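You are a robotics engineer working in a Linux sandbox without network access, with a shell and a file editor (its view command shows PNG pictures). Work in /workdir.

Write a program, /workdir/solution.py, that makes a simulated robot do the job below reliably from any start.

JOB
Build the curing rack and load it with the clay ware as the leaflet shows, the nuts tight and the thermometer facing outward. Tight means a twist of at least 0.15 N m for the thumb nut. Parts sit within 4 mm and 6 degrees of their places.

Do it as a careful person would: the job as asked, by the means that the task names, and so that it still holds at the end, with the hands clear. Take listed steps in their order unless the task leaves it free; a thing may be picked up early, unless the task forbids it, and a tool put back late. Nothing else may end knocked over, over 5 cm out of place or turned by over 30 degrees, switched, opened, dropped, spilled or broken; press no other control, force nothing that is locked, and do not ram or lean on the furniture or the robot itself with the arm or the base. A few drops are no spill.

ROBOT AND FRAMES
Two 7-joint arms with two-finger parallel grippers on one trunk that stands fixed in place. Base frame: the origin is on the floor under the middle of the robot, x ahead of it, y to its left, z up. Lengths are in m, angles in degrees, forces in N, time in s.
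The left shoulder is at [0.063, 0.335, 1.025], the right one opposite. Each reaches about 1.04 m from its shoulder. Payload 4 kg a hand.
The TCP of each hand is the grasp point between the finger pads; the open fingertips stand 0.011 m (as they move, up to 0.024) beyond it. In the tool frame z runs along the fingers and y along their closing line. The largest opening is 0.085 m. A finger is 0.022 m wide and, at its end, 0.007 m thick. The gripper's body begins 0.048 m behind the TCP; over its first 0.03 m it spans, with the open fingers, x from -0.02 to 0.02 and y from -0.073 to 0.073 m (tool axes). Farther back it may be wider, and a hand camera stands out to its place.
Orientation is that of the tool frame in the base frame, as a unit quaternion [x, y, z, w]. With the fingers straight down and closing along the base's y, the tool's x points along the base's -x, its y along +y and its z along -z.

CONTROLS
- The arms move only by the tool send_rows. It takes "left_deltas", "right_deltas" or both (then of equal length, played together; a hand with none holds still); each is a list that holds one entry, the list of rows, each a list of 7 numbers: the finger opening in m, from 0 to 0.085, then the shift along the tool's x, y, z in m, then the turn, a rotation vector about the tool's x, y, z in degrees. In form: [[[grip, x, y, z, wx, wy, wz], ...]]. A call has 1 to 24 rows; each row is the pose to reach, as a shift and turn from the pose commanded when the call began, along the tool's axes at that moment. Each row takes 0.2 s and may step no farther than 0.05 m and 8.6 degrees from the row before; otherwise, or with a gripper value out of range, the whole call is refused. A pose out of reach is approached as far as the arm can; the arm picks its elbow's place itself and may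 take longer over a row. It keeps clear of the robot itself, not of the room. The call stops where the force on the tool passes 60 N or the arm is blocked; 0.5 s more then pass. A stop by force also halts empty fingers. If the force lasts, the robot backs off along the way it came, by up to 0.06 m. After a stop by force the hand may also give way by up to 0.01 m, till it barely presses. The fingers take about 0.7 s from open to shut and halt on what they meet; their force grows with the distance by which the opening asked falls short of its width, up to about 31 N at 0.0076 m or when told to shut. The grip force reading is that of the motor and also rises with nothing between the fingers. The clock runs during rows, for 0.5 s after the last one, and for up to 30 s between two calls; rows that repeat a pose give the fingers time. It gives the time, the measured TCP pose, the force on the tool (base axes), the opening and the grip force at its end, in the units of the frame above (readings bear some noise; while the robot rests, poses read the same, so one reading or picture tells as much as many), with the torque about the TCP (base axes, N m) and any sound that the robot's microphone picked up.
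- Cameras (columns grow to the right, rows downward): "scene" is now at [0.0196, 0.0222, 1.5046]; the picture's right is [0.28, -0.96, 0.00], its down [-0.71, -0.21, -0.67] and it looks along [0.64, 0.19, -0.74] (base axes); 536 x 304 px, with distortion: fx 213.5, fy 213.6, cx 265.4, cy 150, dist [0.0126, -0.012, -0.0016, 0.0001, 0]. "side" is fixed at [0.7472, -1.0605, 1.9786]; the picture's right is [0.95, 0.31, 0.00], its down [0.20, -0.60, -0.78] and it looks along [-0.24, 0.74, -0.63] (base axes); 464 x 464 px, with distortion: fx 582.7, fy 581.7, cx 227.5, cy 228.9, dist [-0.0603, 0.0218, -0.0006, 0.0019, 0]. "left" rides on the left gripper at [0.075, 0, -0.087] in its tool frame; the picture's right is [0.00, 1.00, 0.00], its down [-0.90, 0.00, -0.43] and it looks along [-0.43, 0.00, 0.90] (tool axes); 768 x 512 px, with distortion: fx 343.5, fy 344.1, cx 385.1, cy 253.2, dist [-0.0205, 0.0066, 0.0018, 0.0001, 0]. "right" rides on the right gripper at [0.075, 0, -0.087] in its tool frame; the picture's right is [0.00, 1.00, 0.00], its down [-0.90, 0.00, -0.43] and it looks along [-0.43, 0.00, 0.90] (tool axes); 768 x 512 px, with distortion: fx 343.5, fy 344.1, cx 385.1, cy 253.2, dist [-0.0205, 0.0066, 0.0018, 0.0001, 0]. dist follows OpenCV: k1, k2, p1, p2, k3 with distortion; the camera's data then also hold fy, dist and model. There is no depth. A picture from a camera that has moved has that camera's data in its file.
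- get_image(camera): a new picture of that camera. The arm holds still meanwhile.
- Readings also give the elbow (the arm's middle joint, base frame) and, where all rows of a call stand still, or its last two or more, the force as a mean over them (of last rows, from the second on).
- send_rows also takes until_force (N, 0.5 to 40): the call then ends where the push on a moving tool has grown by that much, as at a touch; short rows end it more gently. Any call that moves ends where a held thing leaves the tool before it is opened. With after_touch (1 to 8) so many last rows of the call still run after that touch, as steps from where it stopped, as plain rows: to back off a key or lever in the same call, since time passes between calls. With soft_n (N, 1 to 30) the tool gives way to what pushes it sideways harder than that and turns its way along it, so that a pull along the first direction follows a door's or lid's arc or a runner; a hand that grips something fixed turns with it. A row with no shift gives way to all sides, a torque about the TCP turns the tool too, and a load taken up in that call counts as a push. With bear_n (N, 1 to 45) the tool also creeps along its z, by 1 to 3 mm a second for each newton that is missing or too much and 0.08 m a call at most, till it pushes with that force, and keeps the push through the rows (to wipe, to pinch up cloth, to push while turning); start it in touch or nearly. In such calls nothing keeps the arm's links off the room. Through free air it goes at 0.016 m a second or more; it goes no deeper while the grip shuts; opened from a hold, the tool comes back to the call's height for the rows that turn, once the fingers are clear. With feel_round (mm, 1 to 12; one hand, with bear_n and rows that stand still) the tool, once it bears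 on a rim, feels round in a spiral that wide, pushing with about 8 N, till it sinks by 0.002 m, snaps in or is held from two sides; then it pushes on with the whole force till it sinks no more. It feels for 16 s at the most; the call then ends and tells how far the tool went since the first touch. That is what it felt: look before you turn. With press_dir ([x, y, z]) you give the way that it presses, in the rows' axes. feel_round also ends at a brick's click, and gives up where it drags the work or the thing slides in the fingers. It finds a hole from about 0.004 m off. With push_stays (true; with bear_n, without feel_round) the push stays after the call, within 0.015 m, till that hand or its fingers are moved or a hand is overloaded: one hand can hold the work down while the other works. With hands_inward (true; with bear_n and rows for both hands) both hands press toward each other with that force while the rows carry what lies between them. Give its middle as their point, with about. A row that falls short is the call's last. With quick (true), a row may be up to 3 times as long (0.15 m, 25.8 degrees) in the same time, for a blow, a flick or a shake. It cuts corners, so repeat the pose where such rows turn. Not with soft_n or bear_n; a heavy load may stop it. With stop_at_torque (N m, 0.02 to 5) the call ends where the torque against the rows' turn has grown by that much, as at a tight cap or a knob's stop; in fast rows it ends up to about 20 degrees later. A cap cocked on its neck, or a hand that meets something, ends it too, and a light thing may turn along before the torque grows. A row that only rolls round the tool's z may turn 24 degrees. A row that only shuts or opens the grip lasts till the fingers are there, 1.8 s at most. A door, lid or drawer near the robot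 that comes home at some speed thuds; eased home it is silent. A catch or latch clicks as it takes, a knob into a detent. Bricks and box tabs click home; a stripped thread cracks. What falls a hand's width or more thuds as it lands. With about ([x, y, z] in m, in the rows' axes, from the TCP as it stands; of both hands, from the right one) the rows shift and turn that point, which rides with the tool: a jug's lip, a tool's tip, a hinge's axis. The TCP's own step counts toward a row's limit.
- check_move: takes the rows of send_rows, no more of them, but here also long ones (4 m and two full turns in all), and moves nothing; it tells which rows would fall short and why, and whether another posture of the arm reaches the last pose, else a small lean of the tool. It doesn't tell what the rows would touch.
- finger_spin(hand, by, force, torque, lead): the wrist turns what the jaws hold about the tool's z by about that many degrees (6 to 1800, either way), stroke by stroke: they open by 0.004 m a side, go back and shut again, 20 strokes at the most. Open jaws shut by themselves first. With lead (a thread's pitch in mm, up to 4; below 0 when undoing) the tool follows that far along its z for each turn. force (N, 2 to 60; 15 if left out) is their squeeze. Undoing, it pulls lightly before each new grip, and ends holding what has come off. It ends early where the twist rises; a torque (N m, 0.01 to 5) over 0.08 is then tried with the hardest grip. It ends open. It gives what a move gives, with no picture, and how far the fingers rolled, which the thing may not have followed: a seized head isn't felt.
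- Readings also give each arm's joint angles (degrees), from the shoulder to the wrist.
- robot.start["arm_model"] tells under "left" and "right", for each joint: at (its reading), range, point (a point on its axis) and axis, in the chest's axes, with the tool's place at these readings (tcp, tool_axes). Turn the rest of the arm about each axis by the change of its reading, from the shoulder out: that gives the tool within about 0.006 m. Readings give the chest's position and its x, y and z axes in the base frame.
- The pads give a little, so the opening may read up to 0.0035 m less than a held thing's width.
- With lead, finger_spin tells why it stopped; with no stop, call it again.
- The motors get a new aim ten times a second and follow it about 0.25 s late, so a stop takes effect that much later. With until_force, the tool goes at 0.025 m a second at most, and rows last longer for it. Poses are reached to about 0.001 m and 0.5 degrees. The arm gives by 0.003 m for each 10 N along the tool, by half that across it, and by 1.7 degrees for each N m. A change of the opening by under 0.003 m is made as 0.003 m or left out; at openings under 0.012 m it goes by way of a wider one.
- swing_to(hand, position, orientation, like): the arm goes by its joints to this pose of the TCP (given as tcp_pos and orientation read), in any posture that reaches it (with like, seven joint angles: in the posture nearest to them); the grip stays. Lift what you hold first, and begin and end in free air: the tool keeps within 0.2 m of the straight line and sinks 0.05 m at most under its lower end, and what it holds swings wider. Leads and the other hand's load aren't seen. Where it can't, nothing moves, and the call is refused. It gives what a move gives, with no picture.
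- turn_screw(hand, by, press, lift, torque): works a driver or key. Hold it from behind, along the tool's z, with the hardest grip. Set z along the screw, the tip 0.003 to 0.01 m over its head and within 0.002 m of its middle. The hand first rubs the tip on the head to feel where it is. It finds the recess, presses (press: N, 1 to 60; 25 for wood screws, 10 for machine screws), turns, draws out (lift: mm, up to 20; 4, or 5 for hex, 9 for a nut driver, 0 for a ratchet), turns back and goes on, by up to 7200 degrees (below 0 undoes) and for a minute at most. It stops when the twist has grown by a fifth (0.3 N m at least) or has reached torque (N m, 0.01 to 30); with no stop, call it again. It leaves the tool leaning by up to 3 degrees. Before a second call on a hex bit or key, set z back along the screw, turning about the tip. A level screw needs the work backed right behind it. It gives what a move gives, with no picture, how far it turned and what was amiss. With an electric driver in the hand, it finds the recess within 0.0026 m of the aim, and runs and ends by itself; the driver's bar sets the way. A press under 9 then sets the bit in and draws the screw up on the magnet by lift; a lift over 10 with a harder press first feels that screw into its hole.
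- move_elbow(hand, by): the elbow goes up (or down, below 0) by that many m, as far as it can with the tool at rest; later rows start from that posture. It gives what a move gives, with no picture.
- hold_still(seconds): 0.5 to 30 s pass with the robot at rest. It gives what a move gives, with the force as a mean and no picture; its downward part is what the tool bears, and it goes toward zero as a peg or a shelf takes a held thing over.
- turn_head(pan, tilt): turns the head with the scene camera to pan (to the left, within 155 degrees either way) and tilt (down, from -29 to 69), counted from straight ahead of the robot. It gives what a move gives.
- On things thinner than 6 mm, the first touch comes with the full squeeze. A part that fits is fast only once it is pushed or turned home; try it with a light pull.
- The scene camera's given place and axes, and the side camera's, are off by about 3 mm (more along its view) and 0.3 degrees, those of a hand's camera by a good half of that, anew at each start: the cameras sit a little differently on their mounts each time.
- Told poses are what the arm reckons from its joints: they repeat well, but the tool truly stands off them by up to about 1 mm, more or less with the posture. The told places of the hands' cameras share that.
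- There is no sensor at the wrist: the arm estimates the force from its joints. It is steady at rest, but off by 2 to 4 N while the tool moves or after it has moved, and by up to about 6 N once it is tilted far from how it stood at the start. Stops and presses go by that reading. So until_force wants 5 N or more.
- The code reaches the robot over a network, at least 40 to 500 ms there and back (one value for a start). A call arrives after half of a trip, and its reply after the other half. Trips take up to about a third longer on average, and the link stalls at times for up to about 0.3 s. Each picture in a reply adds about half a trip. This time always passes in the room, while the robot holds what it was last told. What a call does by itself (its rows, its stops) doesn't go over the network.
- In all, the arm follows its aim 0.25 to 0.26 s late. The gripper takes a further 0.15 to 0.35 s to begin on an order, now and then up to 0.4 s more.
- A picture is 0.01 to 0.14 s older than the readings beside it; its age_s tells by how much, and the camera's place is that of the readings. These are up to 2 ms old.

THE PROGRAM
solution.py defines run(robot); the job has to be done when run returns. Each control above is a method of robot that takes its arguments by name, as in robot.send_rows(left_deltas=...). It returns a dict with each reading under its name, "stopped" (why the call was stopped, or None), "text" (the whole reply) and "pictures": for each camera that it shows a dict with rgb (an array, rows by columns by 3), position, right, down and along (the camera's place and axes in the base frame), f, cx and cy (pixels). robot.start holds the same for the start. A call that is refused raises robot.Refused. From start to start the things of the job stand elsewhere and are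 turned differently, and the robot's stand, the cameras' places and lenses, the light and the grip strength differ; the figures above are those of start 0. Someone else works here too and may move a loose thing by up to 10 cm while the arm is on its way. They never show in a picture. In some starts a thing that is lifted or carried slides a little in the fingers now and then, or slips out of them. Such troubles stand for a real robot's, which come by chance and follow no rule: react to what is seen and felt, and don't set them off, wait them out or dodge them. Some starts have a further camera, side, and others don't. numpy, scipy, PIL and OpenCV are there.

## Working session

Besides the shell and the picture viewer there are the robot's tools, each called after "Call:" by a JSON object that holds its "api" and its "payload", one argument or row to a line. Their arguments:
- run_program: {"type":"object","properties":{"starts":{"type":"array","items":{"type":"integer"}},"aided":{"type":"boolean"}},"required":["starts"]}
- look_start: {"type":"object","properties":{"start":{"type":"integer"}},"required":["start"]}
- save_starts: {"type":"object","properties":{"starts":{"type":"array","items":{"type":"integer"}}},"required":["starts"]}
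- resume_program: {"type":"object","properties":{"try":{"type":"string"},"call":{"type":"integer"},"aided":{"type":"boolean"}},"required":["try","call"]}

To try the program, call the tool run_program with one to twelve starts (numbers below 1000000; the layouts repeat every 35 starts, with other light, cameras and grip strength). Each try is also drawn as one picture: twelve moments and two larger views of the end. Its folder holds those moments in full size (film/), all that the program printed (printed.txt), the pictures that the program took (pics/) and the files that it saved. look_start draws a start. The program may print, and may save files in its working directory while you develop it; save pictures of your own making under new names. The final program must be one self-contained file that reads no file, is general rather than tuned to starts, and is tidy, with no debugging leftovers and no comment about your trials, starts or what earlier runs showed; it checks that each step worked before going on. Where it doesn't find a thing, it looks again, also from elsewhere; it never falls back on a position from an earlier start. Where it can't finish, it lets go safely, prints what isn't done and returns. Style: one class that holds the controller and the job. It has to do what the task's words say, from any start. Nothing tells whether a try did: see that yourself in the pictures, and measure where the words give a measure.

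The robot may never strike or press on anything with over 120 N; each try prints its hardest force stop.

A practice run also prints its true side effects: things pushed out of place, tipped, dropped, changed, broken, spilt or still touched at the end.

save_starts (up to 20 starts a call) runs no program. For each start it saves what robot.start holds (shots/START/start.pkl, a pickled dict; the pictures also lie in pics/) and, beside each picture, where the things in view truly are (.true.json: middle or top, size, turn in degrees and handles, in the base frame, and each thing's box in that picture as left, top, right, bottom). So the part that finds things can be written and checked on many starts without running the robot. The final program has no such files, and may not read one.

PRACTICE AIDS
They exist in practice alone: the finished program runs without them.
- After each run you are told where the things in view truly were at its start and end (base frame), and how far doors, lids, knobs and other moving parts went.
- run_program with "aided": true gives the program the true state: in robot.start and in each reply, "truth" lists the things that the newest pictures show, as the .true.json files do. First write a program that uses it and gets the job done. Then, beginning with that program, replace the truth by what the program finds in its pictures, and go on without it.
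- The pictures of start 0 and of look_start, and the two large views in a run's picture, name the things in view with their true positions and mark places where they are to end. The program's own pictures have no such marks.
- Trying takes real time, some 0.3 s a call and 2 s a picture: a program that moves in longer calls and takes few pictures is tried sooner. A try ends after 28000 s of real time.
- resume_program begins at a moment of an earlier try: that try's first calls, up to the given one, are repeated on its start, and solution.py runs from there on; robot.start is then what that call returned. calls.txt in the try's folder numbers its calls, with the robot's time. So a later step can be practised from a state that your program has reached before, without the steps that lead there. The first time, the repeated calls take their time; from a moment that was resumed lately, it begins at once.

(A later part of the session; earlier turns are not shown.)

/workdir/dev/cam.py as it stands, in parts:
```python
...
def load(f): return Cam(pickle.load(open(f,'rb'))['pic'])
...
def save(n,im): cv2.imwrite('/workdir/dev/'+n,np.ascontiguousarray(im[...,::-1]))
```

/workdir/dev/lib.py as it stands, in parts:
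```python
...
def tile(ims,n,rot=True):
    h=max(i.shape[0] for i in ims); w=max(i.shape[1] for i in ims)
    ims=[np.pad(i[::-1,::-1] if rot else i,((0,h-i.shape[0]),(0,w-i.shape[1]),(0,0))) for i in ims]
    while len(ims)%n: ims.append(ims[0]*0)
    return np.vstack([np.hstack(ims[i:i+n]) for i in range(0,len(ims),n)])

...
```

Call:
{"api": "run_program", "payload": {
  "starts": [37,40,43,49,50,52,54,57,59,62,66,68],
  "aided": true
}}

```text
start 37: the program ran to its end; ended at 36 s after 19 calls; force stops 0; side effects: none; picture: runs/018_start37/film.png
truly, at the start (base frame, m): blue oven pan middle [0.514, 0.23, 0.929], turned 92.0 degrees; upper deck middle [0.599, 0.5, 0.941], turned 2.0 degrees; square post middle [0.479, 0.621, 0.979], turned -88.0 degrees; square post middle [0.549, 0.623, 0.979], turned -88.0 degrees; square post middle [0.619, 0.626, 0.979], turned -88.0 degrees; square post middle [0.688, 0.629, 0.979], turned -88.0 degrees; little clay pot middle [0.493, -0.046, 0.951], turned 95.0 degrees; clay beaker middle [0.492, -0.208, 0.951], turned -88.0 degrees; little clay pot middle [0.592, -0.11, 0.955], turned -88.0 degrees; clay beaker middle [0.628, -0.213, 0.951], turned 6.0 degrees; little clay pot middle [0.723, -0.105, 0.955], turned 20.0 degrees; clay beaker middle [0.7, -0.2, 0.951], turned -88.0 degrees; oven thermometer middle [0.729, -0.265, 0.958], turned -88.0 degrees; thumb nut middle [0.485, -0.279, 0.932], turned -88.0 degrees; thumb nut middle [0.543, -0.277, 0.932], turned -88.0 degrees; thumb nut middle [0.601, -0.275, 0.932], turned -88.0 degrees
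truly, at the end (base frame, m): blue oven pan middle [0.514, 0.23, 0.929], turned 92.0 degrees; upper deck middle [0.599, 0.5, 0.941], turned 2.0 degrees; square post middle [0.479, 0.621, 0.979], turned -88.0 degrees; square post middle [0.549, 0.623, 0.979], turned -88.0 degrees; square post middle [0.688, 0.629, 0.979], turned -88.0 degrees; little clay pot middle [0.493, -0.046, 0.951], turned 95.0 degrees; clay beaker middle [0.492, -0.208, 0.951], turned -88.0 degrees; little clay pot middle [0.592, -0.11, 0.955], turned -88.0 degrees; clay beaker middle [0.628, -0.213, 0.951], turned 6.0 degrees; little clay pot middle [0.723, -0.105, 0.955], turned 20.0 degrees; clay beaker middle [0.7, -0.2, 0.951], turned -88.0 degrees; oven thermometer middle [0.729, -0.265, 0.958], turned -88.0 degrees; thumb nut middle [0.485, -0.279, 0.932], turned -88.0 degrees; thumb nut middle [0.543, -0.277, 0.932], turned -88.0 degrees; thumb nut middle [0.601, -0.275, 0.932], turned -88.0 degrees; thumb nut middle [0.658, -0.273, 0.932], turned -88.0 degrees
right 0 16.6 [3.0, -15.9, 0.4, 102.2, 1.2, 68.8, -2.8] None
right 1 18.9 [4.1, 6.3, -0.5, 82.5, 2.1, 66.4, -5.0] None
right 2 22.0 [29.0, -0.2, -25.4, 89.6, 20.9, 76.4, -56.7] None
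right 3 25.4 [22.4, -27.1, 32.4, 104.6, 10.1, 73.6, 9.3] None
left 0 27.4 [-36.8, -9.0, 0.5, 97.3, -15.5, 72.0, 39.6] None
left 1 30.0 [-27.9, 10.3, -6.3, 77.7, -8.5, 68.9, 23.4] None
left 2 33.3 [5.5, 3.7, -29.3, 85.8, 16.6, 70.6, -37.1] None
left 3 35.6 [5.2, -18.4, -33.4, 100.5, 5.6, 75.2, -39.4] None

start 40: the program ran to its end; ended at 32 s after 19 calls; force stops 0; side effects: none; picture: runs/018_start40/film.png
truly, at the start (base frame, m): blue oven pan middle [0.49, 0.251, 0.929], turned 174.0 degrees; upper deck middle [0.587, 0.502, 0.941], turned 0.0 degrees; square post middle [0.471, 0.626, 0.979], turned -90.0 degrees; square post middle [0.541, 0.627, 0.979], turned -90.0 degrees; square post middle [0.611, 0.627, 0.979], turned -90.0 degrees; square post middle [0.681, 0.628, 0.979], turned -90.0 degrees; little clay pot middle [0.47, -0.059, 0.955], turned 2.0 degrees; clay beaker middle [0.475, 0.089, 0.941], turned 114.0 degrees; little clay pot middle [0.573, -0.089, 0.955], turned 100.0 degrees; clay beaker middle [0.599, -0.192, 0.951], turned -90.0 degrees; little clay pot middle [0.703, -0.098, 0.955], turned -90.0 degrees; clay beaker middle [0.703, -0.192, 0.951], turned -90.0 degrees; oven thermometer middle [0.73, -0.258, 0.958], turned -90.0 degrees; thumb nut middle [0.485, -0.263, 0.932], turned -90.0 degrees; thumb nut middle [0.543, -0.263, 0.932], turned -90.0 degrees; thumb nut middle [0.601, -0.263, 0.932], turned -90.0 degrees
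truly, at the end (base frame, m): blue oven pan middle [0.49, 0.251, 0.929], turned 174.0 degrees; upper deck middle [0.587, 0.502, 0.941], turned 0.0 degrees; square post middle [0.471, 0.626, 0.979], turned -90.0 degrees; square post middle [0.541, 0.627, 0.979], turned -90.0 degrees; square post middle [0.611, 0.627, 0.979], turned -90.0 degrees; square post middle [0.681, 0.628, 0.979], turned -90.0 degrees; little clay pot middle [0.47, -0.059, 0.955], turned 2.0 degrees; clay beaker middle [0.475, 0.089, 0.941], turned 114.0 degrees; little clay pot middle [0.573, -0.089, 0.955], turned 100.0 degrees; clay beaker middle [0.599, -0.192, 0.951], turned -90.0 degrees; little clay pot middle [0.703, -0.098, 0.955], turned -90.0 degrees; clay beaker middle [0.703, -0.192, 0.951], turned -90.0 degrees; oven thermometer middle [0.73, -0.258, 0.958], turned -90.0 degrees; thumb nut middle [0.485, -0.263, 0.932], turned -90.0 degrees; thumb nut middle [0.543, -0.263, 0.932], turned -90.0 degrees; thumb nut middle [0.601, -0.263, 0.932], turned -90.0 degrees
right 0 16.3 [1.6, -15.8, -0.6, 102.1, 0.8, 68.8, -2.0] None
right 1 18.3 [2.9, 6.4, -1.5, 82.2, 1.7, 66.7, -4.6] None
right 2 20.8 [27.7, -0.3, -26.6, 89.7, 20.9, 76.3, -57.0] None
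right 3 23.7 [23.2, -26.9, 32.7, 104.3, 10.6, 73.9, 8.9] None
left 0 25.0 [-39.0, -8.9, -1.0, 97.2, -16.2, 72.3, 39.9] None
left 1 27.0 [-29.4, 10.6, -8.4, 77.6, -7.9, 68.8, 23.0] None
left 2 29.9 [3.9, 3.6, -31.1, 86.0, 16.7, 70.6, -37.1] None
left 3 31.9 [6.8, -18.0, -32.6, 100.4, 6.3, 75.5, -40.7] None

start 43: the program ran to its end; ended at 29 s after 19 calls; force stops 0; side effects: none; picture: runs/018_start43/film.png
truly, at the start (base frame, m): blue oven pan middle [0.549, 0.119, 0.929], turned -93.0 degrees; upper deck middle [0.61, 0.388, 0.941], turned 0.0 degrees; square post middle [0.495, 0.513, 0.979], turned -90.0 degrees; square post middle [0.565, 0.513, 0.979], turned -90.0 degrees; square post middle [0.635, 0.513, 0.979], turned -90.0 degrees; square post middle [0.705, 0.513, 0.979], turned -90.0 degrees; little clay pot middle [0.511, -0.1, 0.945], turned 75.0 degrees; clay beaker middle [0.487, -0.268, 0.951], turned 93.0 degrees; little clay pot middle [0.606, -0.228, 0.955], turned -90.0 degrees; clay beaker middle [0.626, -0.32, 0.951], turned 118.0 degrees; little clay pot middle [0.71, -0.229, 0.955], turned -90.0 degrees; clay beaker middle [0.709, -0.323, 0.951], turned -90.0 degrees; oven thermometer middle [0.735, -0.389, 0.958], turned -90.0 degrees; thumb nut middle [0.49, -0.392, 0.932], turned -90.0 degrees; thumb nut middle [0.548, -0.393, 0.932], turned -90.0 degrees; thumb nut middle [0.606, -0.393, 0.932], turned -90.0 degrees
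truly, at the end (base frame, m): blue oven pan middle [0.549, 0.119, 0.929], turned -93.0 degrees; upper deck middle [0.61, 0.388, 0.941], turned 0.0 degrees; square post middle [0.495, 0.513, 0.979], turned -90.0 degrees; square post middle [0.565, 0.513, 0.979], turned -90.0 degrees; square post middle [0.635, 0.513, 0.979], turned -90.0 degrees; square post middle [0.705, 0.513, 0.979], turned -90.0 degrees; little clay pot middle [0.511, -0.1, 0.945], turned 75.0 degrees; clay beaker middle [0.487, -0.268, 0.951], turned 93.0 degrees; little clay pot middle [0.606, -0.228, 0.955], turned -90.0 degrees; clay beaker middle [0.626, -0.32, 0.951], turned 118.0 degrees; little clay pot middle [0.71, -0.229, 0.955], turned -90.0 degrees; clay beaker middle [0.709, -0.323, 0.951], turned -90.0 degrees; oven thermometer middle [0.735, -0.389, 0.958], turned -90.0 degrees; thumb nut middle [0.49, -0.392, 0.932], turned -90.0 degrees; thumb nut middle [0.548, -0.393, 0.932], turned -90.0 degrees; thumb nut middle [0.606, -0.393, 0.932], turned -90.0 degrees
right 0 14.3 [2.9, -16.1, 0.4, 102.5, 1.1, 68.4, -2.4] None
right 1 16.2 [3.9, 6.4, -0.6, 82.4, 2.0, 66.5, -4.7] None
right 2 18.6 [28.5, -0.4, -25.5, 89.5, 20.5, 76.4, -56.3] None
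right 3 21.4 [23.2, -27.4, 32.3, 104.6, 10.8, 73.8, 8.4] None
left 0 22.6 [-36.8, -8.9, 0.7, 97.2, -15.7, 72.2, 39.8] None
left 1 24.3 [-28.0, 10.4, -6.2, 77.5, -8.8, 69.0, 23.5] None
left 2 27.0 [5.5, 3.5, -29.7, 86.6, 17.2, 70.1, -37.8] None
left 3 28.8 [5.4, -18.2, -33.4, 100.2, 5.7, 75.5, -39.6] None

start 49: the program ran to its end; ended at 37 s after 19 calls; force stops 0; side effects: none; picture: runs/018_start49/film.png
truly, at the start (base frame, m): blue oven pan middle [0.536, 0.012, 0.929], turned -96.0 degrees; upper deck middle [0.615, 0.302, 0.941], turned 2.0 degrees; square post middle [0.495, 0.422, 0.979], turned -88.0 degrees; square post middle [0.565, 0.425, 0.979], turned -88.0 degrees; square post middle [0.635, 0.428, 0.979], turned -88.0 degrees; square post middle [0.705, 0.431, 0.979], turned -88.0 degrees; little clay pot middle [0.487, -0.319, 0.955], turned -87.0 degrees; clay beaker middle [0.491, -0.413, 0.951], turned -87.0 degrees; little clay pot middle [0.59, -0.248, 0.951], turned 17.0 degrees; clay beaker middle [0.612, -0.357, 0.951], turned 172.0 degrees; little clay pot middle [0.694, -0.31, 0.955], turned -87.0 degrees; clay beaker middle [0.699, -0.404, 0.951], turned -87.0 degrees; oven thermometer middle [0.729, -0.468, 0.958], turned -87.0 degrees; thumb nut middle [0.484, -0.484, 0.932], turned -87.0 degrees; thumb nut middle [0.542, -0.482, 0.932], turned -87.0 degrees; thumb nut middle [0.6, -0.479, 0.932], turned -87.0 degrees
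truly, at the end (base frame, m): blue oven pan middle [0.536, 0.012, 0.929], turned -96.0 degrees; upper deck middle [0.615, 0.302, 0.941], turned 2.0 degrees; square post middle [0.495, 0.422, 0.979], turned -88.0 degrees; square post middle [0.565, 0.425, 0.979], turned -88.0 degrees; square post middle [0.635, 0.428, 0.979], turned -88.0 degrees; square post middle [0.705, 0.431, 0.979], turned -88.0 degrees; little clay pot middle [0.487, -0.319, 0.955], turned -87.0 degrees; clay beaker middle [0.491, -0.413, 0.951], turned -87.0 degrees; little clay pot middle [0.59, -0.248, 0.951], turned 17.0 degrees; clay beaker middle [0.612, -0.357, 0.951], turned 172.0 degrees; little clay pot middle [0.694, -0.31, 0.955], turned -87.0 degrees; clay beaker middle [0.699, -0.404, 0.951], turned -87.0 degrees; oven thermometer middle [0.729, -0.468, 0.958], turned -87.0 degrees; thumb nut middle [0.484, -0.484, 0.932], turned -87.0 degrees; thumb nut middle [0.542, -0.482, 0.932], turned -87.0 degrees; thumb nut middle [0.6, -0.479, 0.932], turned -87.0 degrees
right 0 17.2 [1.8, -15.8, -0.3, 102.1, 0.7, 68.8, -2.5] None
right 1 19.7 [3.0, 6.1, -1.6, 82.7, 2.1, 66.1, -5.3] None
right 2 22.8 [27.3, -0.6, -26.7, 89.9, 20.6, 76.2, -56.2] None
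right 3 26.4 [22.9, -26.5, 32.8, 104.1, 10.1, 74.0, 9.3] None
left 0 28.1 [-37.2, -9.1, 0.2, 97.4, -15.6, 71.9, 39.8] None
left 1 30.5 [-28.2, 10.5, -6.7, 77.7, -8.4, 68.8, 23.4] None
left 2 33.7 [5.1, 3.6, -29.5, 85.6, 16.3, 70.9, -37.0] None
left 3 36.1 [5.1, -18.3, -33.4, 100.5, 5.4, 75.2, -39.6] None

start 50: the program ran to its end; ended at 28 s after 19 calls; force stops 0; side effects: none; picture: runs/018_start50/film.png
truly, at the start (base frame, m): blue oven pan middle [0.526, 0.008, 0.929], turned -79.0 degrees; upper deck middle [0.61, 0.288, 0.941], turned 0.0 degrees; square post middle [0.495, 0.413, 0.979], turned -90.0 degrees; square post middle [0.565, 0.413, 0.979], turned -90.0 degrees; square post middle [0.635, 0.413, 0.979], turned -90.0 degrees; square post middle [0.705, 0.413, 0.979], turned -90.0 degrees; little clay pot middle [0.499, -0.255, 0.951], turned 40.0 degrees; clay beaker middle [0.477, -0.367, 0.951], turned 138.0 degrees; little clay pot middle [0.6, -0.321, 0.955], turned -89.0 degrees; clay beaker middle [0.601, -0.415, 0.951], turned -89.0 degrees; little clay pot middle [0.704, -0.32, 0.955], turned -89.0 degrees; clay beaker middle [0.705, -0.414, 0.951], turned -89.0 degrees; oven thermometer middle [0.733, -0.479, 0.958], turned -89.0 degrees; thumb nut middle [0.488, -0.487, 0.932], turned -89.0 degrees; thumb nut middle [0.546, -0.486, 0.932], turned -89.0 degrees; thumb nut middle [0.604, -0.486, 0.932], turned -89.0 degrees
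truly, at the end (base frame, m): blue oven pan middle [0.526, 0.008, 0.929], turned -79.0 degrees; upper deck middle [0.61, 0.288, 0.941], turned 0.0 degrees; square post middle [0.495, 0.413, 0.979], turned -90.0 degrees; square post middle [0.565, 0.413, 0.979], turned -90.0 degrees; square post middle [0.635, 0.413, 0.979], turned -90.0 degrees; square post middle [0.705, 0.413, 0.979], turned -90.0 degrees; little clay pot middle [0.499, -0.255, 0.951], turned 40.0 degrees; clay beaker middle [0.477, -0.367, 0.951], turned 138.0 degrees; little clay pot middle [0.6, -0.321, 0.955], turned -89.0 degrees; clay beaker middle [0.601, -0.415, 0.951], turned -89.0 degrees; little clay pot middle [0.704, -0.32, 0.955], turned -89.0 degrees; clay beaker middle [0.705, -0.414, 0.951], turned -89.0 degrees; oven thermometer middle [0.733, -0.479, 0.958], turned -89.0 degrees; thumb nut middle [0.488, -0.487, 0.932], turned -89.0 degrees; thumb nut middle [0.546, -0.486, 0.932], turned -89.0 degrees; thumb nut middle [0.604, -0.486, 0.932], turned -89.0 degrees
right 0 14.7 [3.9, -16.0, 1.1, 102.3, 1.4, 68.7, -3.3] None
right 1 16.5 [4.8, 6.1, 0.1, 82.7, 2.3, 66.2, -4.9] None
right 2 18.7 [29.4, -0.1, -24.9, 89.4, 20.8, 76.5, -56.5] None
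right 3 21.3 [23.3, -27.3, 32.7, 104.6, 10.6, 73.8, 8.8] None
left 0 22.3 [-36.1, -9.3, 1.2, 97.7, -15.5, 71.5, 39.3] None
left 1 24.0 [-27.3, 10.7, -5.7, 77.3, -8.6, 69.3, 23.5] None
left 2 26.4 [5.9, 3.4, -28.8, 86.1, 16.4, 70.6, -37.0] None
left 3 28.1 [5.5, -18.4, -33.2, 100.5, 5.7, 75.2, -39.4] None

start 52: the program ran to its end; ended at 30 s after 19 calls; force stops 0; side effects: none; picture: runs/018_start52/film.png
truly, at the start (base frame, m): blue oven pan middle [0.495, 0.165, 0.929], turned -89.0 degrees; upper deck middle [0.606, 0.451, 0.941], turned -1.0 degrees; square post middle [0.493, 0.578, 0.979], turned -91.0 degrees; square post middle [0.563, 0.577, 0.979], turned -91.0 degrees; square post middle [0.633, 0.575, 0.979], turned -91.0 degrees; square post middle [0.703, 0.574, 0.979], turned -91.0 degrees; little clay pot middle [0.491, -0.17, 0.955], turned -88.0 degrees; clay beaker middle [0.493, -0.264, 0.951], turned -88.0 degrees; little clay pot middle [0.595, -0.167, 0.955], turned -88.0 degrees; clay beaker middle [0.462, -0.066, 0.941], turned -171.0 degrees; little clay pot middle [0.699, -0.164, 0.955], turned -88.0 degrees; clay beaker middle [0.668, -0.251, 0.951], turned -84.0 degrees; oven thermometer middle [0.73, -0.323, 0.958], turned -88.0 degrees; thumb nut middle [0.486, -0.335, 0.932], turned -88.0 degrees; thumb nut middle [0.544, -0.334, 0.932], turned -88.0 degrees; thumb nut middle [0.602, -0.332, 0.932], turned -88.0 degrees
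truly, at the end (base frame, m): blue oven pan middle [0.495, 0.165, 0.929], turned -89.0 degrees; upper deck middle [0.606, 0.451, 0.941], turned -1.0 degrees; square post middle [0.493, 0.578, 0.979], turned -91.0 degrees; square post middle [0.563, 0.577, 0.979], turned -91.0 degrees; square post middle [0.633, 0.575, 0.979], turned -91.0 degrees; square post middle [0.703, 0.574, 0.979], turned -91.0 degrees; little clay pot middle [0.491, -0.17, 0.955], turned -88.0 degrees; clay beaker middle [0.493, -0.264, 0.951], turned -88.0 degrees; little clay pot middle [0.595, -0.167, 0.955], turned -88.0 degrees; clay beaker middle [0.462, -0.066, 0.941], turned -171.0 degrees; little clay pot middle [0.699, -0.164, 0.955], turned -88.0 degrees; clay beaker middle [0.668, -0.251, 0.951], turned -84.0 degrees; oven thermometer middle [0.73, -0.323, 0.958], turned -88.0 degrees; thumb nut middle [0.486, -0.335, 0.932], turned -88.0 degrees; thumb nut middle [0.544, -0.334, 0.932], turned -88.0 degrees; thumb nut middle [0.602, -0.332, 0.932], turned -88.0 degrees
right 0 15.8 [1.6, -15.8, -0.3, 102.1, 0.5, 68.8, -1.9] None
right 1 17.5 [2.8, 6.3, -1.7, 82.2, 2.0, 66.7, -4.8] None
right 2 19.9 [27.3, -0.3, -26.9, 89.9, 20.9, 76.0, -56.7] None
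right 3 22.6 [23.2, -27.1, 32.6, 104.5, 10.4, 73.8, 8.6] None
left 0 23.8 [-36.1, -9.1, 0.8, 97.5, -15.1, 71.7, 39.0] None
left 1 25.7 [-27.6, 10.3, -6.0, 77.8, -8.6, 68.7, 23.6] None
left 2 28.2 [5.6, 3.5, -29.2, 85.9, 16.5, 70.6, -37.0] None
left 3 30.0 [5.1, -18.2, -33.5, 100.0, 5.6, 75.8, -39.8] None

start 54: the program ran to its end; ended at 34 s after 19 calls; force stops 0; side effects: none; picture: runs/018_start54/film.png
truly, at the start (base frame, m): blue oven pan middle [0.564, 0.058, 0.929], turned 104.0 degrees; upper deck middle [0.622, 0.35, 0.941], turned -2.0 degrees; square post middle [0.51, 0.478, 0.979], turned -92.0 degrees; square post middle [0.58, 0.476, 0.979], turned -92.0 degrees; square post middle [0.65, 0.474, 0.979], turned -92.0 degrees; square post middle [0.72, 0.472, 0.979], turned -92.0 degrees; little clay pot middle [0.519, -0.218, 0.955], turned 69.0 degrees; clay beaker middle [0.515, -0.353, 0.951], turned -171.0 degrees; little clay pot middle [0.641, -0.261, 0.955], turned -93.0 degrees; clay beaker middle [0.63, -0.348, 0.951], turned -34.0 degrees; little clay pot middle [0.787, -0.279, 0.955], turned -4.0 degrees; clay beaker middle [0.739, -0.361, 0.951], turned -93.0 degrees; oven thermometer middle [0.763, -0.428, 0.958], turned -93.0 degrees; thumb nut middle [0.518, -0.42, 0.932], turned -93.0 degrees; thumb nut middle [0.576, -0.423, 0.932], turned -93.0 degrees; thumb nut middle [0.634, -0.426, 0.932], turned -93.0 degrees
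truly, at the end (base frame, m): blue oven pan middle [0.564, 0.058, 0.929], turned 104.0 degrees; upper deck middle [0.622, 0.35, 0.941], turned -2.0 degrees; square post middle [0.51, 0.478, 0.979], turned -92.0 degrees; square post middle [0.58, 0.476, 0.979], turned -92.0 degrees; square post middle [0.65, 0.474, 0.979], turned -92.0 degrees; square post middle [0.72, 0.472, 0.979], turned -92.0 degrees; little clay pot middle [0.519, -0.218, 0.955], turned 69.0 degrees; clay beaker middle [0.515, -0.353, 0.951], turned -171.0 degrees; little clay pot middle [0.641, -0.261, 0.955], turned -93.0 degrees; clay beaker middle [0.63, -0.348, 0.951], turned -34.0 degrees; little clay pot middle [0.787, -0.279, 0.955], turned -4.0 degrees; clay beaker middle [0.739, -0.361, 0.951], turned -93.0 degrees; oven thermometer middle [0.763, -0.428, 0.958], turned -93.0 degrees; thumb nut middle [0.518, -0.42, 0.932], turned -93.0 degrees; thumb nut middle [0.576, -0.423, 0.932], turned -93.0 degrees; thumb nut middle [0.634, -0.426, 0.932], turned -93.0 degrees
right 0 15.0 [3.7, -15.9, 0.8, 102.1, 1.5, 68.9, -3.4] None
right 1 17.3 [4.6, 6.1, 0.1, 82.7, 2.1, 66.0, -5.3] None
right 2 20.1 [29.2, -0.4, -25.2, 89.7, 20.8, 76.5, -56.7] None
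right 3 23.3 [23.1, -26.9, 33.3, 104.5, 10.0, 73.5, 9.8] None
left 0 24.9 [-34.9, -9.0, 2.3, 97.2, -15.5, 72.1, 39.3] None
left 1 27.9 [-26.5, 10.1, -4.5, 78.0, -8.9, 68.8, 23.7] None
left 2 31.6 [6.4, 3.4, -28.1, 86.3, 16.2, 70.3, -36.5] None
left 3 34.0 [5.4, -18.2, -33.5, 100.2, 5.8, 75.6, -39.9] None

start 57: the program ran to its end; ended at 30 s after 19 calls; force stops 0; side effects: none; picture: runs/018_start57/film.png
truly, at the start (base frame, m): blue oven pan middle [0.524, 0.086, 0.929], turned 171.0 degrees; upper deck middle [0.64, 0.297, 0.941], turned 0.0 degrees; square post middle [0.525, 0.422, 0.979], turned -90.0 degrees; square post middle [0.595, 0.422, 0.979], turned -90.0 degrees; square post middle [0.665, 0.422, 0.979], turned -90.0 degrees; square post middle [0.735, 0.422, 0.979], turned -90.0 degrees; little clay pot middle [0.527, -0.306, 0.955], turned 26.0 degrees; clay beaker middle [0.533, -0.422, 0.951], turned -88.0 degrees; little clay pot middle [0.634, -0.324, 0.955], turned -88.0 degrees; clay beaker middle [0.637, -0.418, 0.951], turned -88.0 degrees; little clay pot middle [0.629, -0.12, 0.945], turned 146.0 degrees; clay beaker middle [0.753, -0.403, 0.951], turned 86.0 degrees; oven thermometer middle [0.77, -0.48, 0.958], turned -88.0 degrees; thumb nut middle [0.525, -0.493, 0.932], turned -88.0 degrees; thumb nut middle [0.583, -0.491, 0.932], turned -88.0 degrees; thumb nut middle [0.641, -0.489, 0.932], turned -88.0 degrees
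truly, at the end (base frame, m): blue oven pan middle [0.524, 0.086, 0.929], turned 171.0 degrees; upper deck middle [0.64, 0.297, 0.941], turned 0.0 degrees; square post middle [0.525, 0.422, 0.979], turned -90.0 degrees; square post middle [0.595, 0.422, 0.979], turned -90.0 degrees; square post middle [0.665, 0.422, 0.979], turned -90.0 degrees; square post middle [0.735, 0.422, 0.979], turned -90.0 degrees; little clay pot middle [0.527, -0.306, 0.955], turned 26.0 degrees; clay beaker middle [0.533, -0.422, 0.951], turned -88.0 degrees; little clay pot middle [0.634, -0.324, 0.955], turned -88.0 degrees; clay beaker middle [0.637, -0.418, 0.951], turned -88.0 degrees; little clay pot middle [0.629, -0.12, 0.945], turned 146.0 degrees; clay beaker middle [0.753, -0.403, 0.951], turned 86.0 degrees; oven thermometer middle [0.77, -0.48, 0.958], turned -88.0 degrees; thumb nut middle [0.525, -0.493, 0.932], turned -88.0 degrees; thumb nut middle [0.583, -0.491, 0.932], turned -88.0 degrees; thumb nut middle [0.641, -0.489, 0.932], turned -88.0 degrees
right 0 15.3 [4.5, -16.1, 1.5, 102.6, 1.8, 68.3, -3.6] None
right 1 17.2 [5.5, 6.1, 0.5, 82.8, 2.7, 66.2, -5.7] None
right 2 19.6 [29.3, -0.7, -24.3, 89.4, 19.8, 76.6, -55.6] None
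right 3 22.4 [22.8, -26.8, 32.7, 104.4, 10.1, 73.4, 9.9] None
left 0 23.4 [-37.3, -9.0, 0.0, 97.3, -15.5, 72.0, 39.5] None
left 1 25.5 [-28.3, 10.5, -6.6, 77.6, -8.8, 68.9, 23.5] None
left 2 28.2 [4.9, 3.5, -29.9, 86.1, 16.6, 70.5, -37.3] None
left 3 29.9 [5.2, -18.5, -33.4, 100.6, 5.7, 75.2, -39.6] None

start 59: the program ran to its end; ended at 29 s after 19 calls; force stops 0; side effects: none; picture: runs/018_start59/film.png
truly, at the start (base frame, m): blue oven pan middle [0.472, 0.029, 0.929], turned -89.0 degrees; upper deck middle [0.61, 0.388, 0.941], turned 0.0 degrees; square post middle [0.495, 0.513, 0.979], turned -90.0 degrees; square post middle [0.565, 0.513, 0.979], turned -90.0 degrees; square post middle [0.635, 0.513, 0.979], turned -90.0 degrees; square post middle [0.705, 0.513, 0.979], turned -90.0 degrees; little clay pot middle [0.5, -0.267, 0.955], turned 132.0 degrees; clay beaker middle [0.611, -0.052, 0.941], turned 1.0 degrees; little clay pot middle [0.604, -0.2, 0.955], turned -90.0 degrees; clay beaker middle [0.604, -0.294, 0.951], turned -90.0 degrees; little clay pot middle [0.708, -0.2, 0.955], turned -90.0 degrees; clay beaker middle [0.708, -0.294, 0.951], turned -90.0 degrees; oven thermometer middle [0.735, -0.36, 0.958], turned -90.0 degrees; thumb nut middle [0.49, -0.365, 0.932], turned -90.0 degrees; thumb nut middle [0.548, -0.365, 0.932], turned -90.0 degrees; thumb nut middle [0.606, -0.365, 0.932], turned -90.0 degrees
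truly, at the end (base frame, m): blue oven pan middle [0.472, 0.029, 0.929], turned -89.0 degrees; upper deck middle [0.61, 0.388, 0.941], turned 0.0 degrees; square post middle [0.495, 0.513, 0.979], turned -90.0 degrees; square post middle [0.565, 0.513, 0.979], turned -90.0 degrees; square post middle [0.635, 0.513, 0.979], turned -90.0 degrees; square post middle [0.705, 0.513, 0.979], turned -90.0 degrees; little clay pot middle [0.5, -0.267, 0.955], turned 132.0 degrees; clay beaker middle [0.611, -0.052, 0.941], turned 1.0 degrees; little clay pot middle [0.604, -0.2, 0.955], turned -90.0 degrees; clay beaker middle [0.604, -0.294, 0.951], turned -90.0 degrees; little clay pot middle [0.708, -0.2, 0.955], turned -90.0 degrees; clay beaker middle [0.708, -0.294, 0.951], turned -90.0 degrees; oven thermometer middle [0.735, -0.36, 0.958], turned -90.0 degrees; thumb nut middle [0.49, -0.365, 0.932], turned -90.0 degrees; thumb nut middle [0.548, -0.365, 0.932], turned -90.0 degrees; thumb nut middle [0.606, -0.365, 0.932], turned -90.0 degrees
right 0 14.6 [3.0, -15.8, 0.2, 102.1, 1.5, 68.9, -3.0] None
right 1 16.3 [4.0, 6.2, -0.2, 82.6, 1.7, 66.3, -4.6] None
right 2 18.6 [28.6, -0.3, -25.7, 89.7, 21.1, 76.2, -56.9] None
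right 3 21.3 [22.6, -26.9, 32.5, 104.5, 9.9, 73.8, 9.3] None
left 0 22.4 [-35.0, -9.1, 1.9, 97.5, -15.2, 71.7, 39.0] None
left 1 24.1 [-26.7, 10.6, -4.6, 77.5, -9.1, 69.3, 24.0] None
left 2 26.6 [6.9, 3.6, -27.9, 86.1, 16.6, 70.4, -37.2] None
left 3 28.4 [5.7, -18.3, -33.2, 100.5, 5.9, 75.4, -39.9] None

start 62: the program ran to its end; ended at 29 s after 19 calls; force stops 0; side effects: none; picture: runs/018_start62/film.png
truly, at the start (base frame, m): blue oven pan middle [0.49, -0.006, 0.929], turned 178.0 degrees; upper deck middle [0.455, 0.345, 0.941], turned 90.0 degrees; square post middle [0.492, 0.53, 0.979], turned -90.0 degrees; square post middle [0.562, 0.53, 0.979], turned -90.0 degrees; square post middle [0.632, 0.529, 0.979], turned -90.0 degrees; square post middle [0.702, 0.529, 0.979], turned -90.0 degrees; little clay pot middle [0.495, -0.177, 0.955], turned -31.0 degrees; clay beaker middle [0.515, -0.303, 0.951], turned 0.0 degrees; little clay pot middle [0.599, -0.185, 0.955], turned -89.0 degrees; clay beaker middle [0.599, -0.292, 0.951], turned -90.0 degrees; little clay pot middle [0.703, -0.198, 0.955], turned -90.0 degrees; clay beaker middle [0.703, -0.292, 0.951], turned -90.0 degrees; oven thermometer middle [0.73, -0.358, 0.958], turned -90.0 degrees; thumb nut middle [0.485, -0.363, 0.932], turned -90.0 degrees; thumb nut middle [0.543, -0.363, 0.932], turned -90.0 degrees; thumb nut middle [0.601, -0.363, 0.932], turned -90.0 degrees
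truly, at the end (base frame, m): blue oven pan middle [0.49, -0.006, 0.929], turned 178.0 degrees; upper deck middle [0.455, 0.345, 0.941], turned 90.0 degrees; square post middle [0.492, 0.53, 0.979], turned -90.0 degrees; square post middle [0.562, 0.53, 0.979], turned -90.0 degrees; square post middle [0.632, 0.529, 0.979], turned -90.0 degrees; square post middle [0.702, 0.529, 0.979], turned -90.0 degrees; little clay pot middle [0.495, -0.177, 0.955], turned -31.0 degrees; clay beaker middle [0.515, -0.303, 0.951], turned 0.0 degrees; little clay pot middle [0.599, -0.185, 0.955], turned -89.0 degrees; clay beaker middle [0.599, -0.292, 0.951], turned -90.0 degrees; little clay pot middle [0.703, -0.198, 0.955], turned -90.0 degrees; clay beaker middle [0.703, -0.292, 0.951], turned -90.0 degrees; oven thermometer middle [0.73, -0.358, 0.958], turned -90.0 degrees; thumb nut middle [0.485, -0.363, 0.932], turned -90.0 degrees; thumb nut middle [0.543, -0.363, 0.932], turned -90.0 degrees; thumb nut middle [0.601, -0.363, 0.932], turned -90.0 degrees
right 0 14.9 [1.3, -15.8, -0.8, 102.1, 0.7, 68.8, -2.1] None
right 1 16.6 [2.6, 6.5, -2.2, 82.2, 2.4, 66.6, -5.1] None
right 2 18.9 [27.2, -0.4, -27.0, 89.8, 20.8, 76.1, -56.9] None
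right 3 21.5 [23.2, -26.8, 32.8, 104.3, 10.4, 73.8, 9.2] None
left 0 22.6 [-35.3, -9.1, 1.7, 97.2, -15.2, 72.0, 39.2] None
left 1 24.4 [-26.7, 10.4, -4.9, 77.7, -8.9, 68.9, 23.7] None
left 2 26.9 [6.5, 3.3, -28.2, 86.1, 16.2, 70.6, -37.0] None
left 3 28.5 [5.4, -18.5, -33.0, 100.6, 5.5, 75.2, -39.3] None

start 66: the program ran to its end; ended at 29 s after 19 calls; force stops 0; side effects: none; picture: runs/018_start66/film.png
truly, at the start (base frame, m): blue oven pan middle [0.59, 0.025, 0.929], turned -98.0 degrees; upper deck middle [0.66, 0.338, 0.941], turned 0.0 degrees; square post middle [0.545, 0.463, 0.979], turned -90.0 degrees; square post middle [0.615, 0.463, 0.979], turned -90.0 degrees; square post middle [0.685, 0.463, 0.979], turned -90.0 degrees; square post middle [0.755, 0.463, 0.979], turned -90.0 degrees; little clay pot middle [0.537, -0.216, 0.955], turned -125.0 degrees; clay beaker middle [0.542, -0.358, 0.951], turned -93.0 degrees; little clay pot middle [0.649, -0.248, 0.955], turned -90.0 degrees; clay beaker middle [0.649, -0.342, 0.951], turned -90.0 degrees; little clay pot middle [0.742, -0.246, 0.955], turned -1.0 degrees; clay beaker middle [0.753, -0.342, 0.951], turned -90.0 degrees; oven thermometer middle [0.78, -0.408, 0.958], turned -90.0 degrees; thumb nut middle [0.535, -0.413, 0.932], turned -90.0 degrees; thumb nut middle [0.593, -0.413, 0.932], turned -90.0 degrees; thumb nut middle [0.651, -0.413, 0.932], turned -90.0 degrees
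truly, at the end (base frame, m): blue oven pan middle [0.59, 0.025, 0.929], turned -98.0 degrees; upper deck middle [0.66, 0.338, 0.941], turned 0.0 degrees; square post middle [0.545, 0.463, 0.979], turned -90.0 degrees; square post middle [0.615, 0.463, 0.979], turned -90.0 degrees; square post middle [0.685, 0.463, 0.979], turned -90.0 degrees; square post middle [0.755, 0.463, 0.979], turned -90.0 degrees; little clay pot middle [0.537, -0.216, 0.955], turned -125.0 degrees; clay beaker middle [0.542, -0.358, 0.951], turned -93.0 degrees; little clay pot middle [0.649, -0.248, 0.955], turned -90.0 degrees; clay beaker middle [0.649, -0.342, 0.951], turned -90.0 degrees; little clay pot middle [0.742, -0.246, 0.955], turned -1.0 degrees; clay beaker middle [0.753, -0.342, 0.951], turned -90.0 degrees; oven thermometer middle [0.78, -0.408, 0.958], turned -90.0 degrees; thumb nut middle [0.535, -0.413, 0.932], turned -90.0 degrees; thumb nut middle [0.593, -0.413, 0.932], turned -90.0 degrees; thumb nut middle [0.651, -0.413, 0.932], turned -90.0 degrees
right 0 14.0 [1.0, -15.9, -0.9, 102.2, 0.6, 68.7, -2.0] None
right 1 15.8 [2.4, 6.2, -2.6, 82.5, 2.5, 66.4, -5.3] None
right 2 18.2 [26.8, -0.2, -27.3, 89.6, 20.8, 76.1, -56.7] None
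right 3 21.0 [22.9, -27.2, 32.6, 104.5, 10.4, 73.7, 9.2] None
left 0 22.2 [-35.7, -9.0, 1.4, 97.3, -15.2, 71.9, 39.3] None
left 1 24.2 [-27.1, 10.3, -5.3, 77.8, -8.9, 68.8, 23.6] None
left 2 26.8 [6.2, 3.6, -28.4, 85.7, 16.3, 70.7, -37.0] None
left 3 28.6 [5.5, -18.4, -33.1, 100.5, 5.6, 75.3, -39.6] None

start 68: the program ran to its end; ended at 35 s after 19 calls; force stops 0; side effects: none; picture: runs/018_start68/film.png
truly, at the start (base frame, m): blue oven pan middle [0.465, 0.111, 0.929], turned -40.0 degrees; upper deck middle [0.591, 0.404, 0.941], turned 2.0 degrees; square post middle [0.472, 0.526, 0.979], turned -88.0 degrees; square post middle [0.542, 0.528, 0.979], turned -88.0 degrees; square post middle [0.612, 0.53, 0.979], turned -88.0 degrees; square post middle [0.682, 0.532, 0.979], turned -88.0 degrees; little clay pot middle [0.463, -0.213, 0.955], turned -38.0 degrees; clay beaker middle [0.524, -0.305, 0.951], turned 180.0 degrees; little clay pot middle [0.577, -0.211, 0.955], turned -86.0 degrees; clay beaker middle [0.577, -0.102, 0.941], turned 3.0 degrees; little clay pot middle [0.68, -0.205, 0.955], turned -86.0 degrees; clay beaker middle [0.686, -0.298, 0.951], turned -86.0 degrees; oven thermometer middle [0.718, -0.362, 0.958], turned -86.0 degrees; thumb nut middle [0.474, -0.383, 0.932], turned -86.0 degrees; thumb nut middle [0.531, -0.38, 0.932], turned -86.0 degrees; thumb nut middle [0.589, -0.376, 0.932], turned -86.0 degrees
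truly, at the end (base frame, m): blue oven pan middle [0.465, 0.111, 0.929], turned -40.0 degrees; upper deck middle [0.591, 0.404, 0.941], turned 2.0 degrees; square post middle [0.472, 0.526, 0.979], turned -88.0 degrees; square post middle [0.542, 0.528, 0.979], turned -88.0 degrees; square post middle [0.612, 0.53, 0.979], turned -88.0 degrees; square post middle [0.682, 0.532, 0.979], turned -88.0 degrees; little clay pot middle [0.463, -0.213, 0.955], turned -38.0 degrees; clay beaker middle [0.524, -0.305, 0.951], turned 180.0 degrees; little clay pot middle [0.577, -0.211, 0.955], turned -86.0 degrees; clay beaker middle [0.577, -0.102, 0.941], turned 3.0 degrees; little clay pot middle [0.68, -0.205, 0.955], turned -86.0 degrees; clay beaker middle [0.686, -0.298, 0.951], turned -86.0 degrees; oven thermometer middle [0.718, -0.362, 0.958], turned -86.0 degrees; thumb nut middle [0.474, -0.383, 0.932], turned -86.0 degrees; thumb nut middle [0.531, -0.38, 0.932], turned -86.0 degrees; thumb nut middle [0.589, -0.376, 0.932], turned -86.0 degrees
right 0 16.2 [1.4, -15.8, -0.6, 102.0, 0.7, 68.9, -2.2] None
right 1 18.6 [2.8, 6.2, -2.3, 82.6, 2.6, 66.4, -5.6] None
right 2 21.5 [26.6, -0.9, -26.9, 90.2, 20.0, 75.7, -55.6] None
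right 3 24.7 [22.2, -26.7, 32.1, 104.2, 10.1, 73.9, 9.6] None
left 0 26.4 [-39.5, -8.9, -1.1, 97.4, -16.7, 72.1, 40.8] None
left 1 28.9 [-29.8, 10.3, -8.6, 77.9, -8.0, 68.5, 23.1] None
left 2 32.0 [4.1, 4.0, -31.1, 85.6, 17.0, 70.9, -37.7] None
left 3 34.3 [7.0, -17.9, -32.4, 100.3, 6.4, 75.6, -40.5] None
```

```bash
cd /workdir; ls runs
```

```text
002_start1
005_start0
006_start0
007_start14
007_start2
008_start3
009_start3
010_start3
011_start3
012_start3
013_start3
014_start3
015_start3
016_start3
017_start3
018_start37
018_start40
018_start43
018_start49
018_start50
018_start52
018_start54
018_start57
018_start59
018_start62
018_start66
018_start68
```

```bash
cd /workdir/dev; cat > sheet.py <<'E'
import sys,glob
from cam import *; from ef import tile
pat,n,z=sys.argv[1],int(sys.argv[2]),float(sys.argv[3]); ims=[]
for name in sys.argv[4:]:
  for f in sorted(glob.glob(f'/workdir/runs/{pat}/{name}.pkl')):
    im=cv2.resize(load(f).rgb,None,fx=z,fy=z,interpolation=cv2.INTER_AREA); cv2.putText(im,f.split('/')[-2][9:]+' '+name,(4,16),0,.5,(0,255,0),1); ims.append(im)
save('a.png',tile(ims,n,False))
E
python3 sheet.py '018_*' 3 .75 right0; cp a.png b.png; python3 sheet.py '018_*' 3 .75 left0;  cp a.png c.png; python3 sheet.py '018_*' 3 .75 left3
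```

```text
(no output)
```

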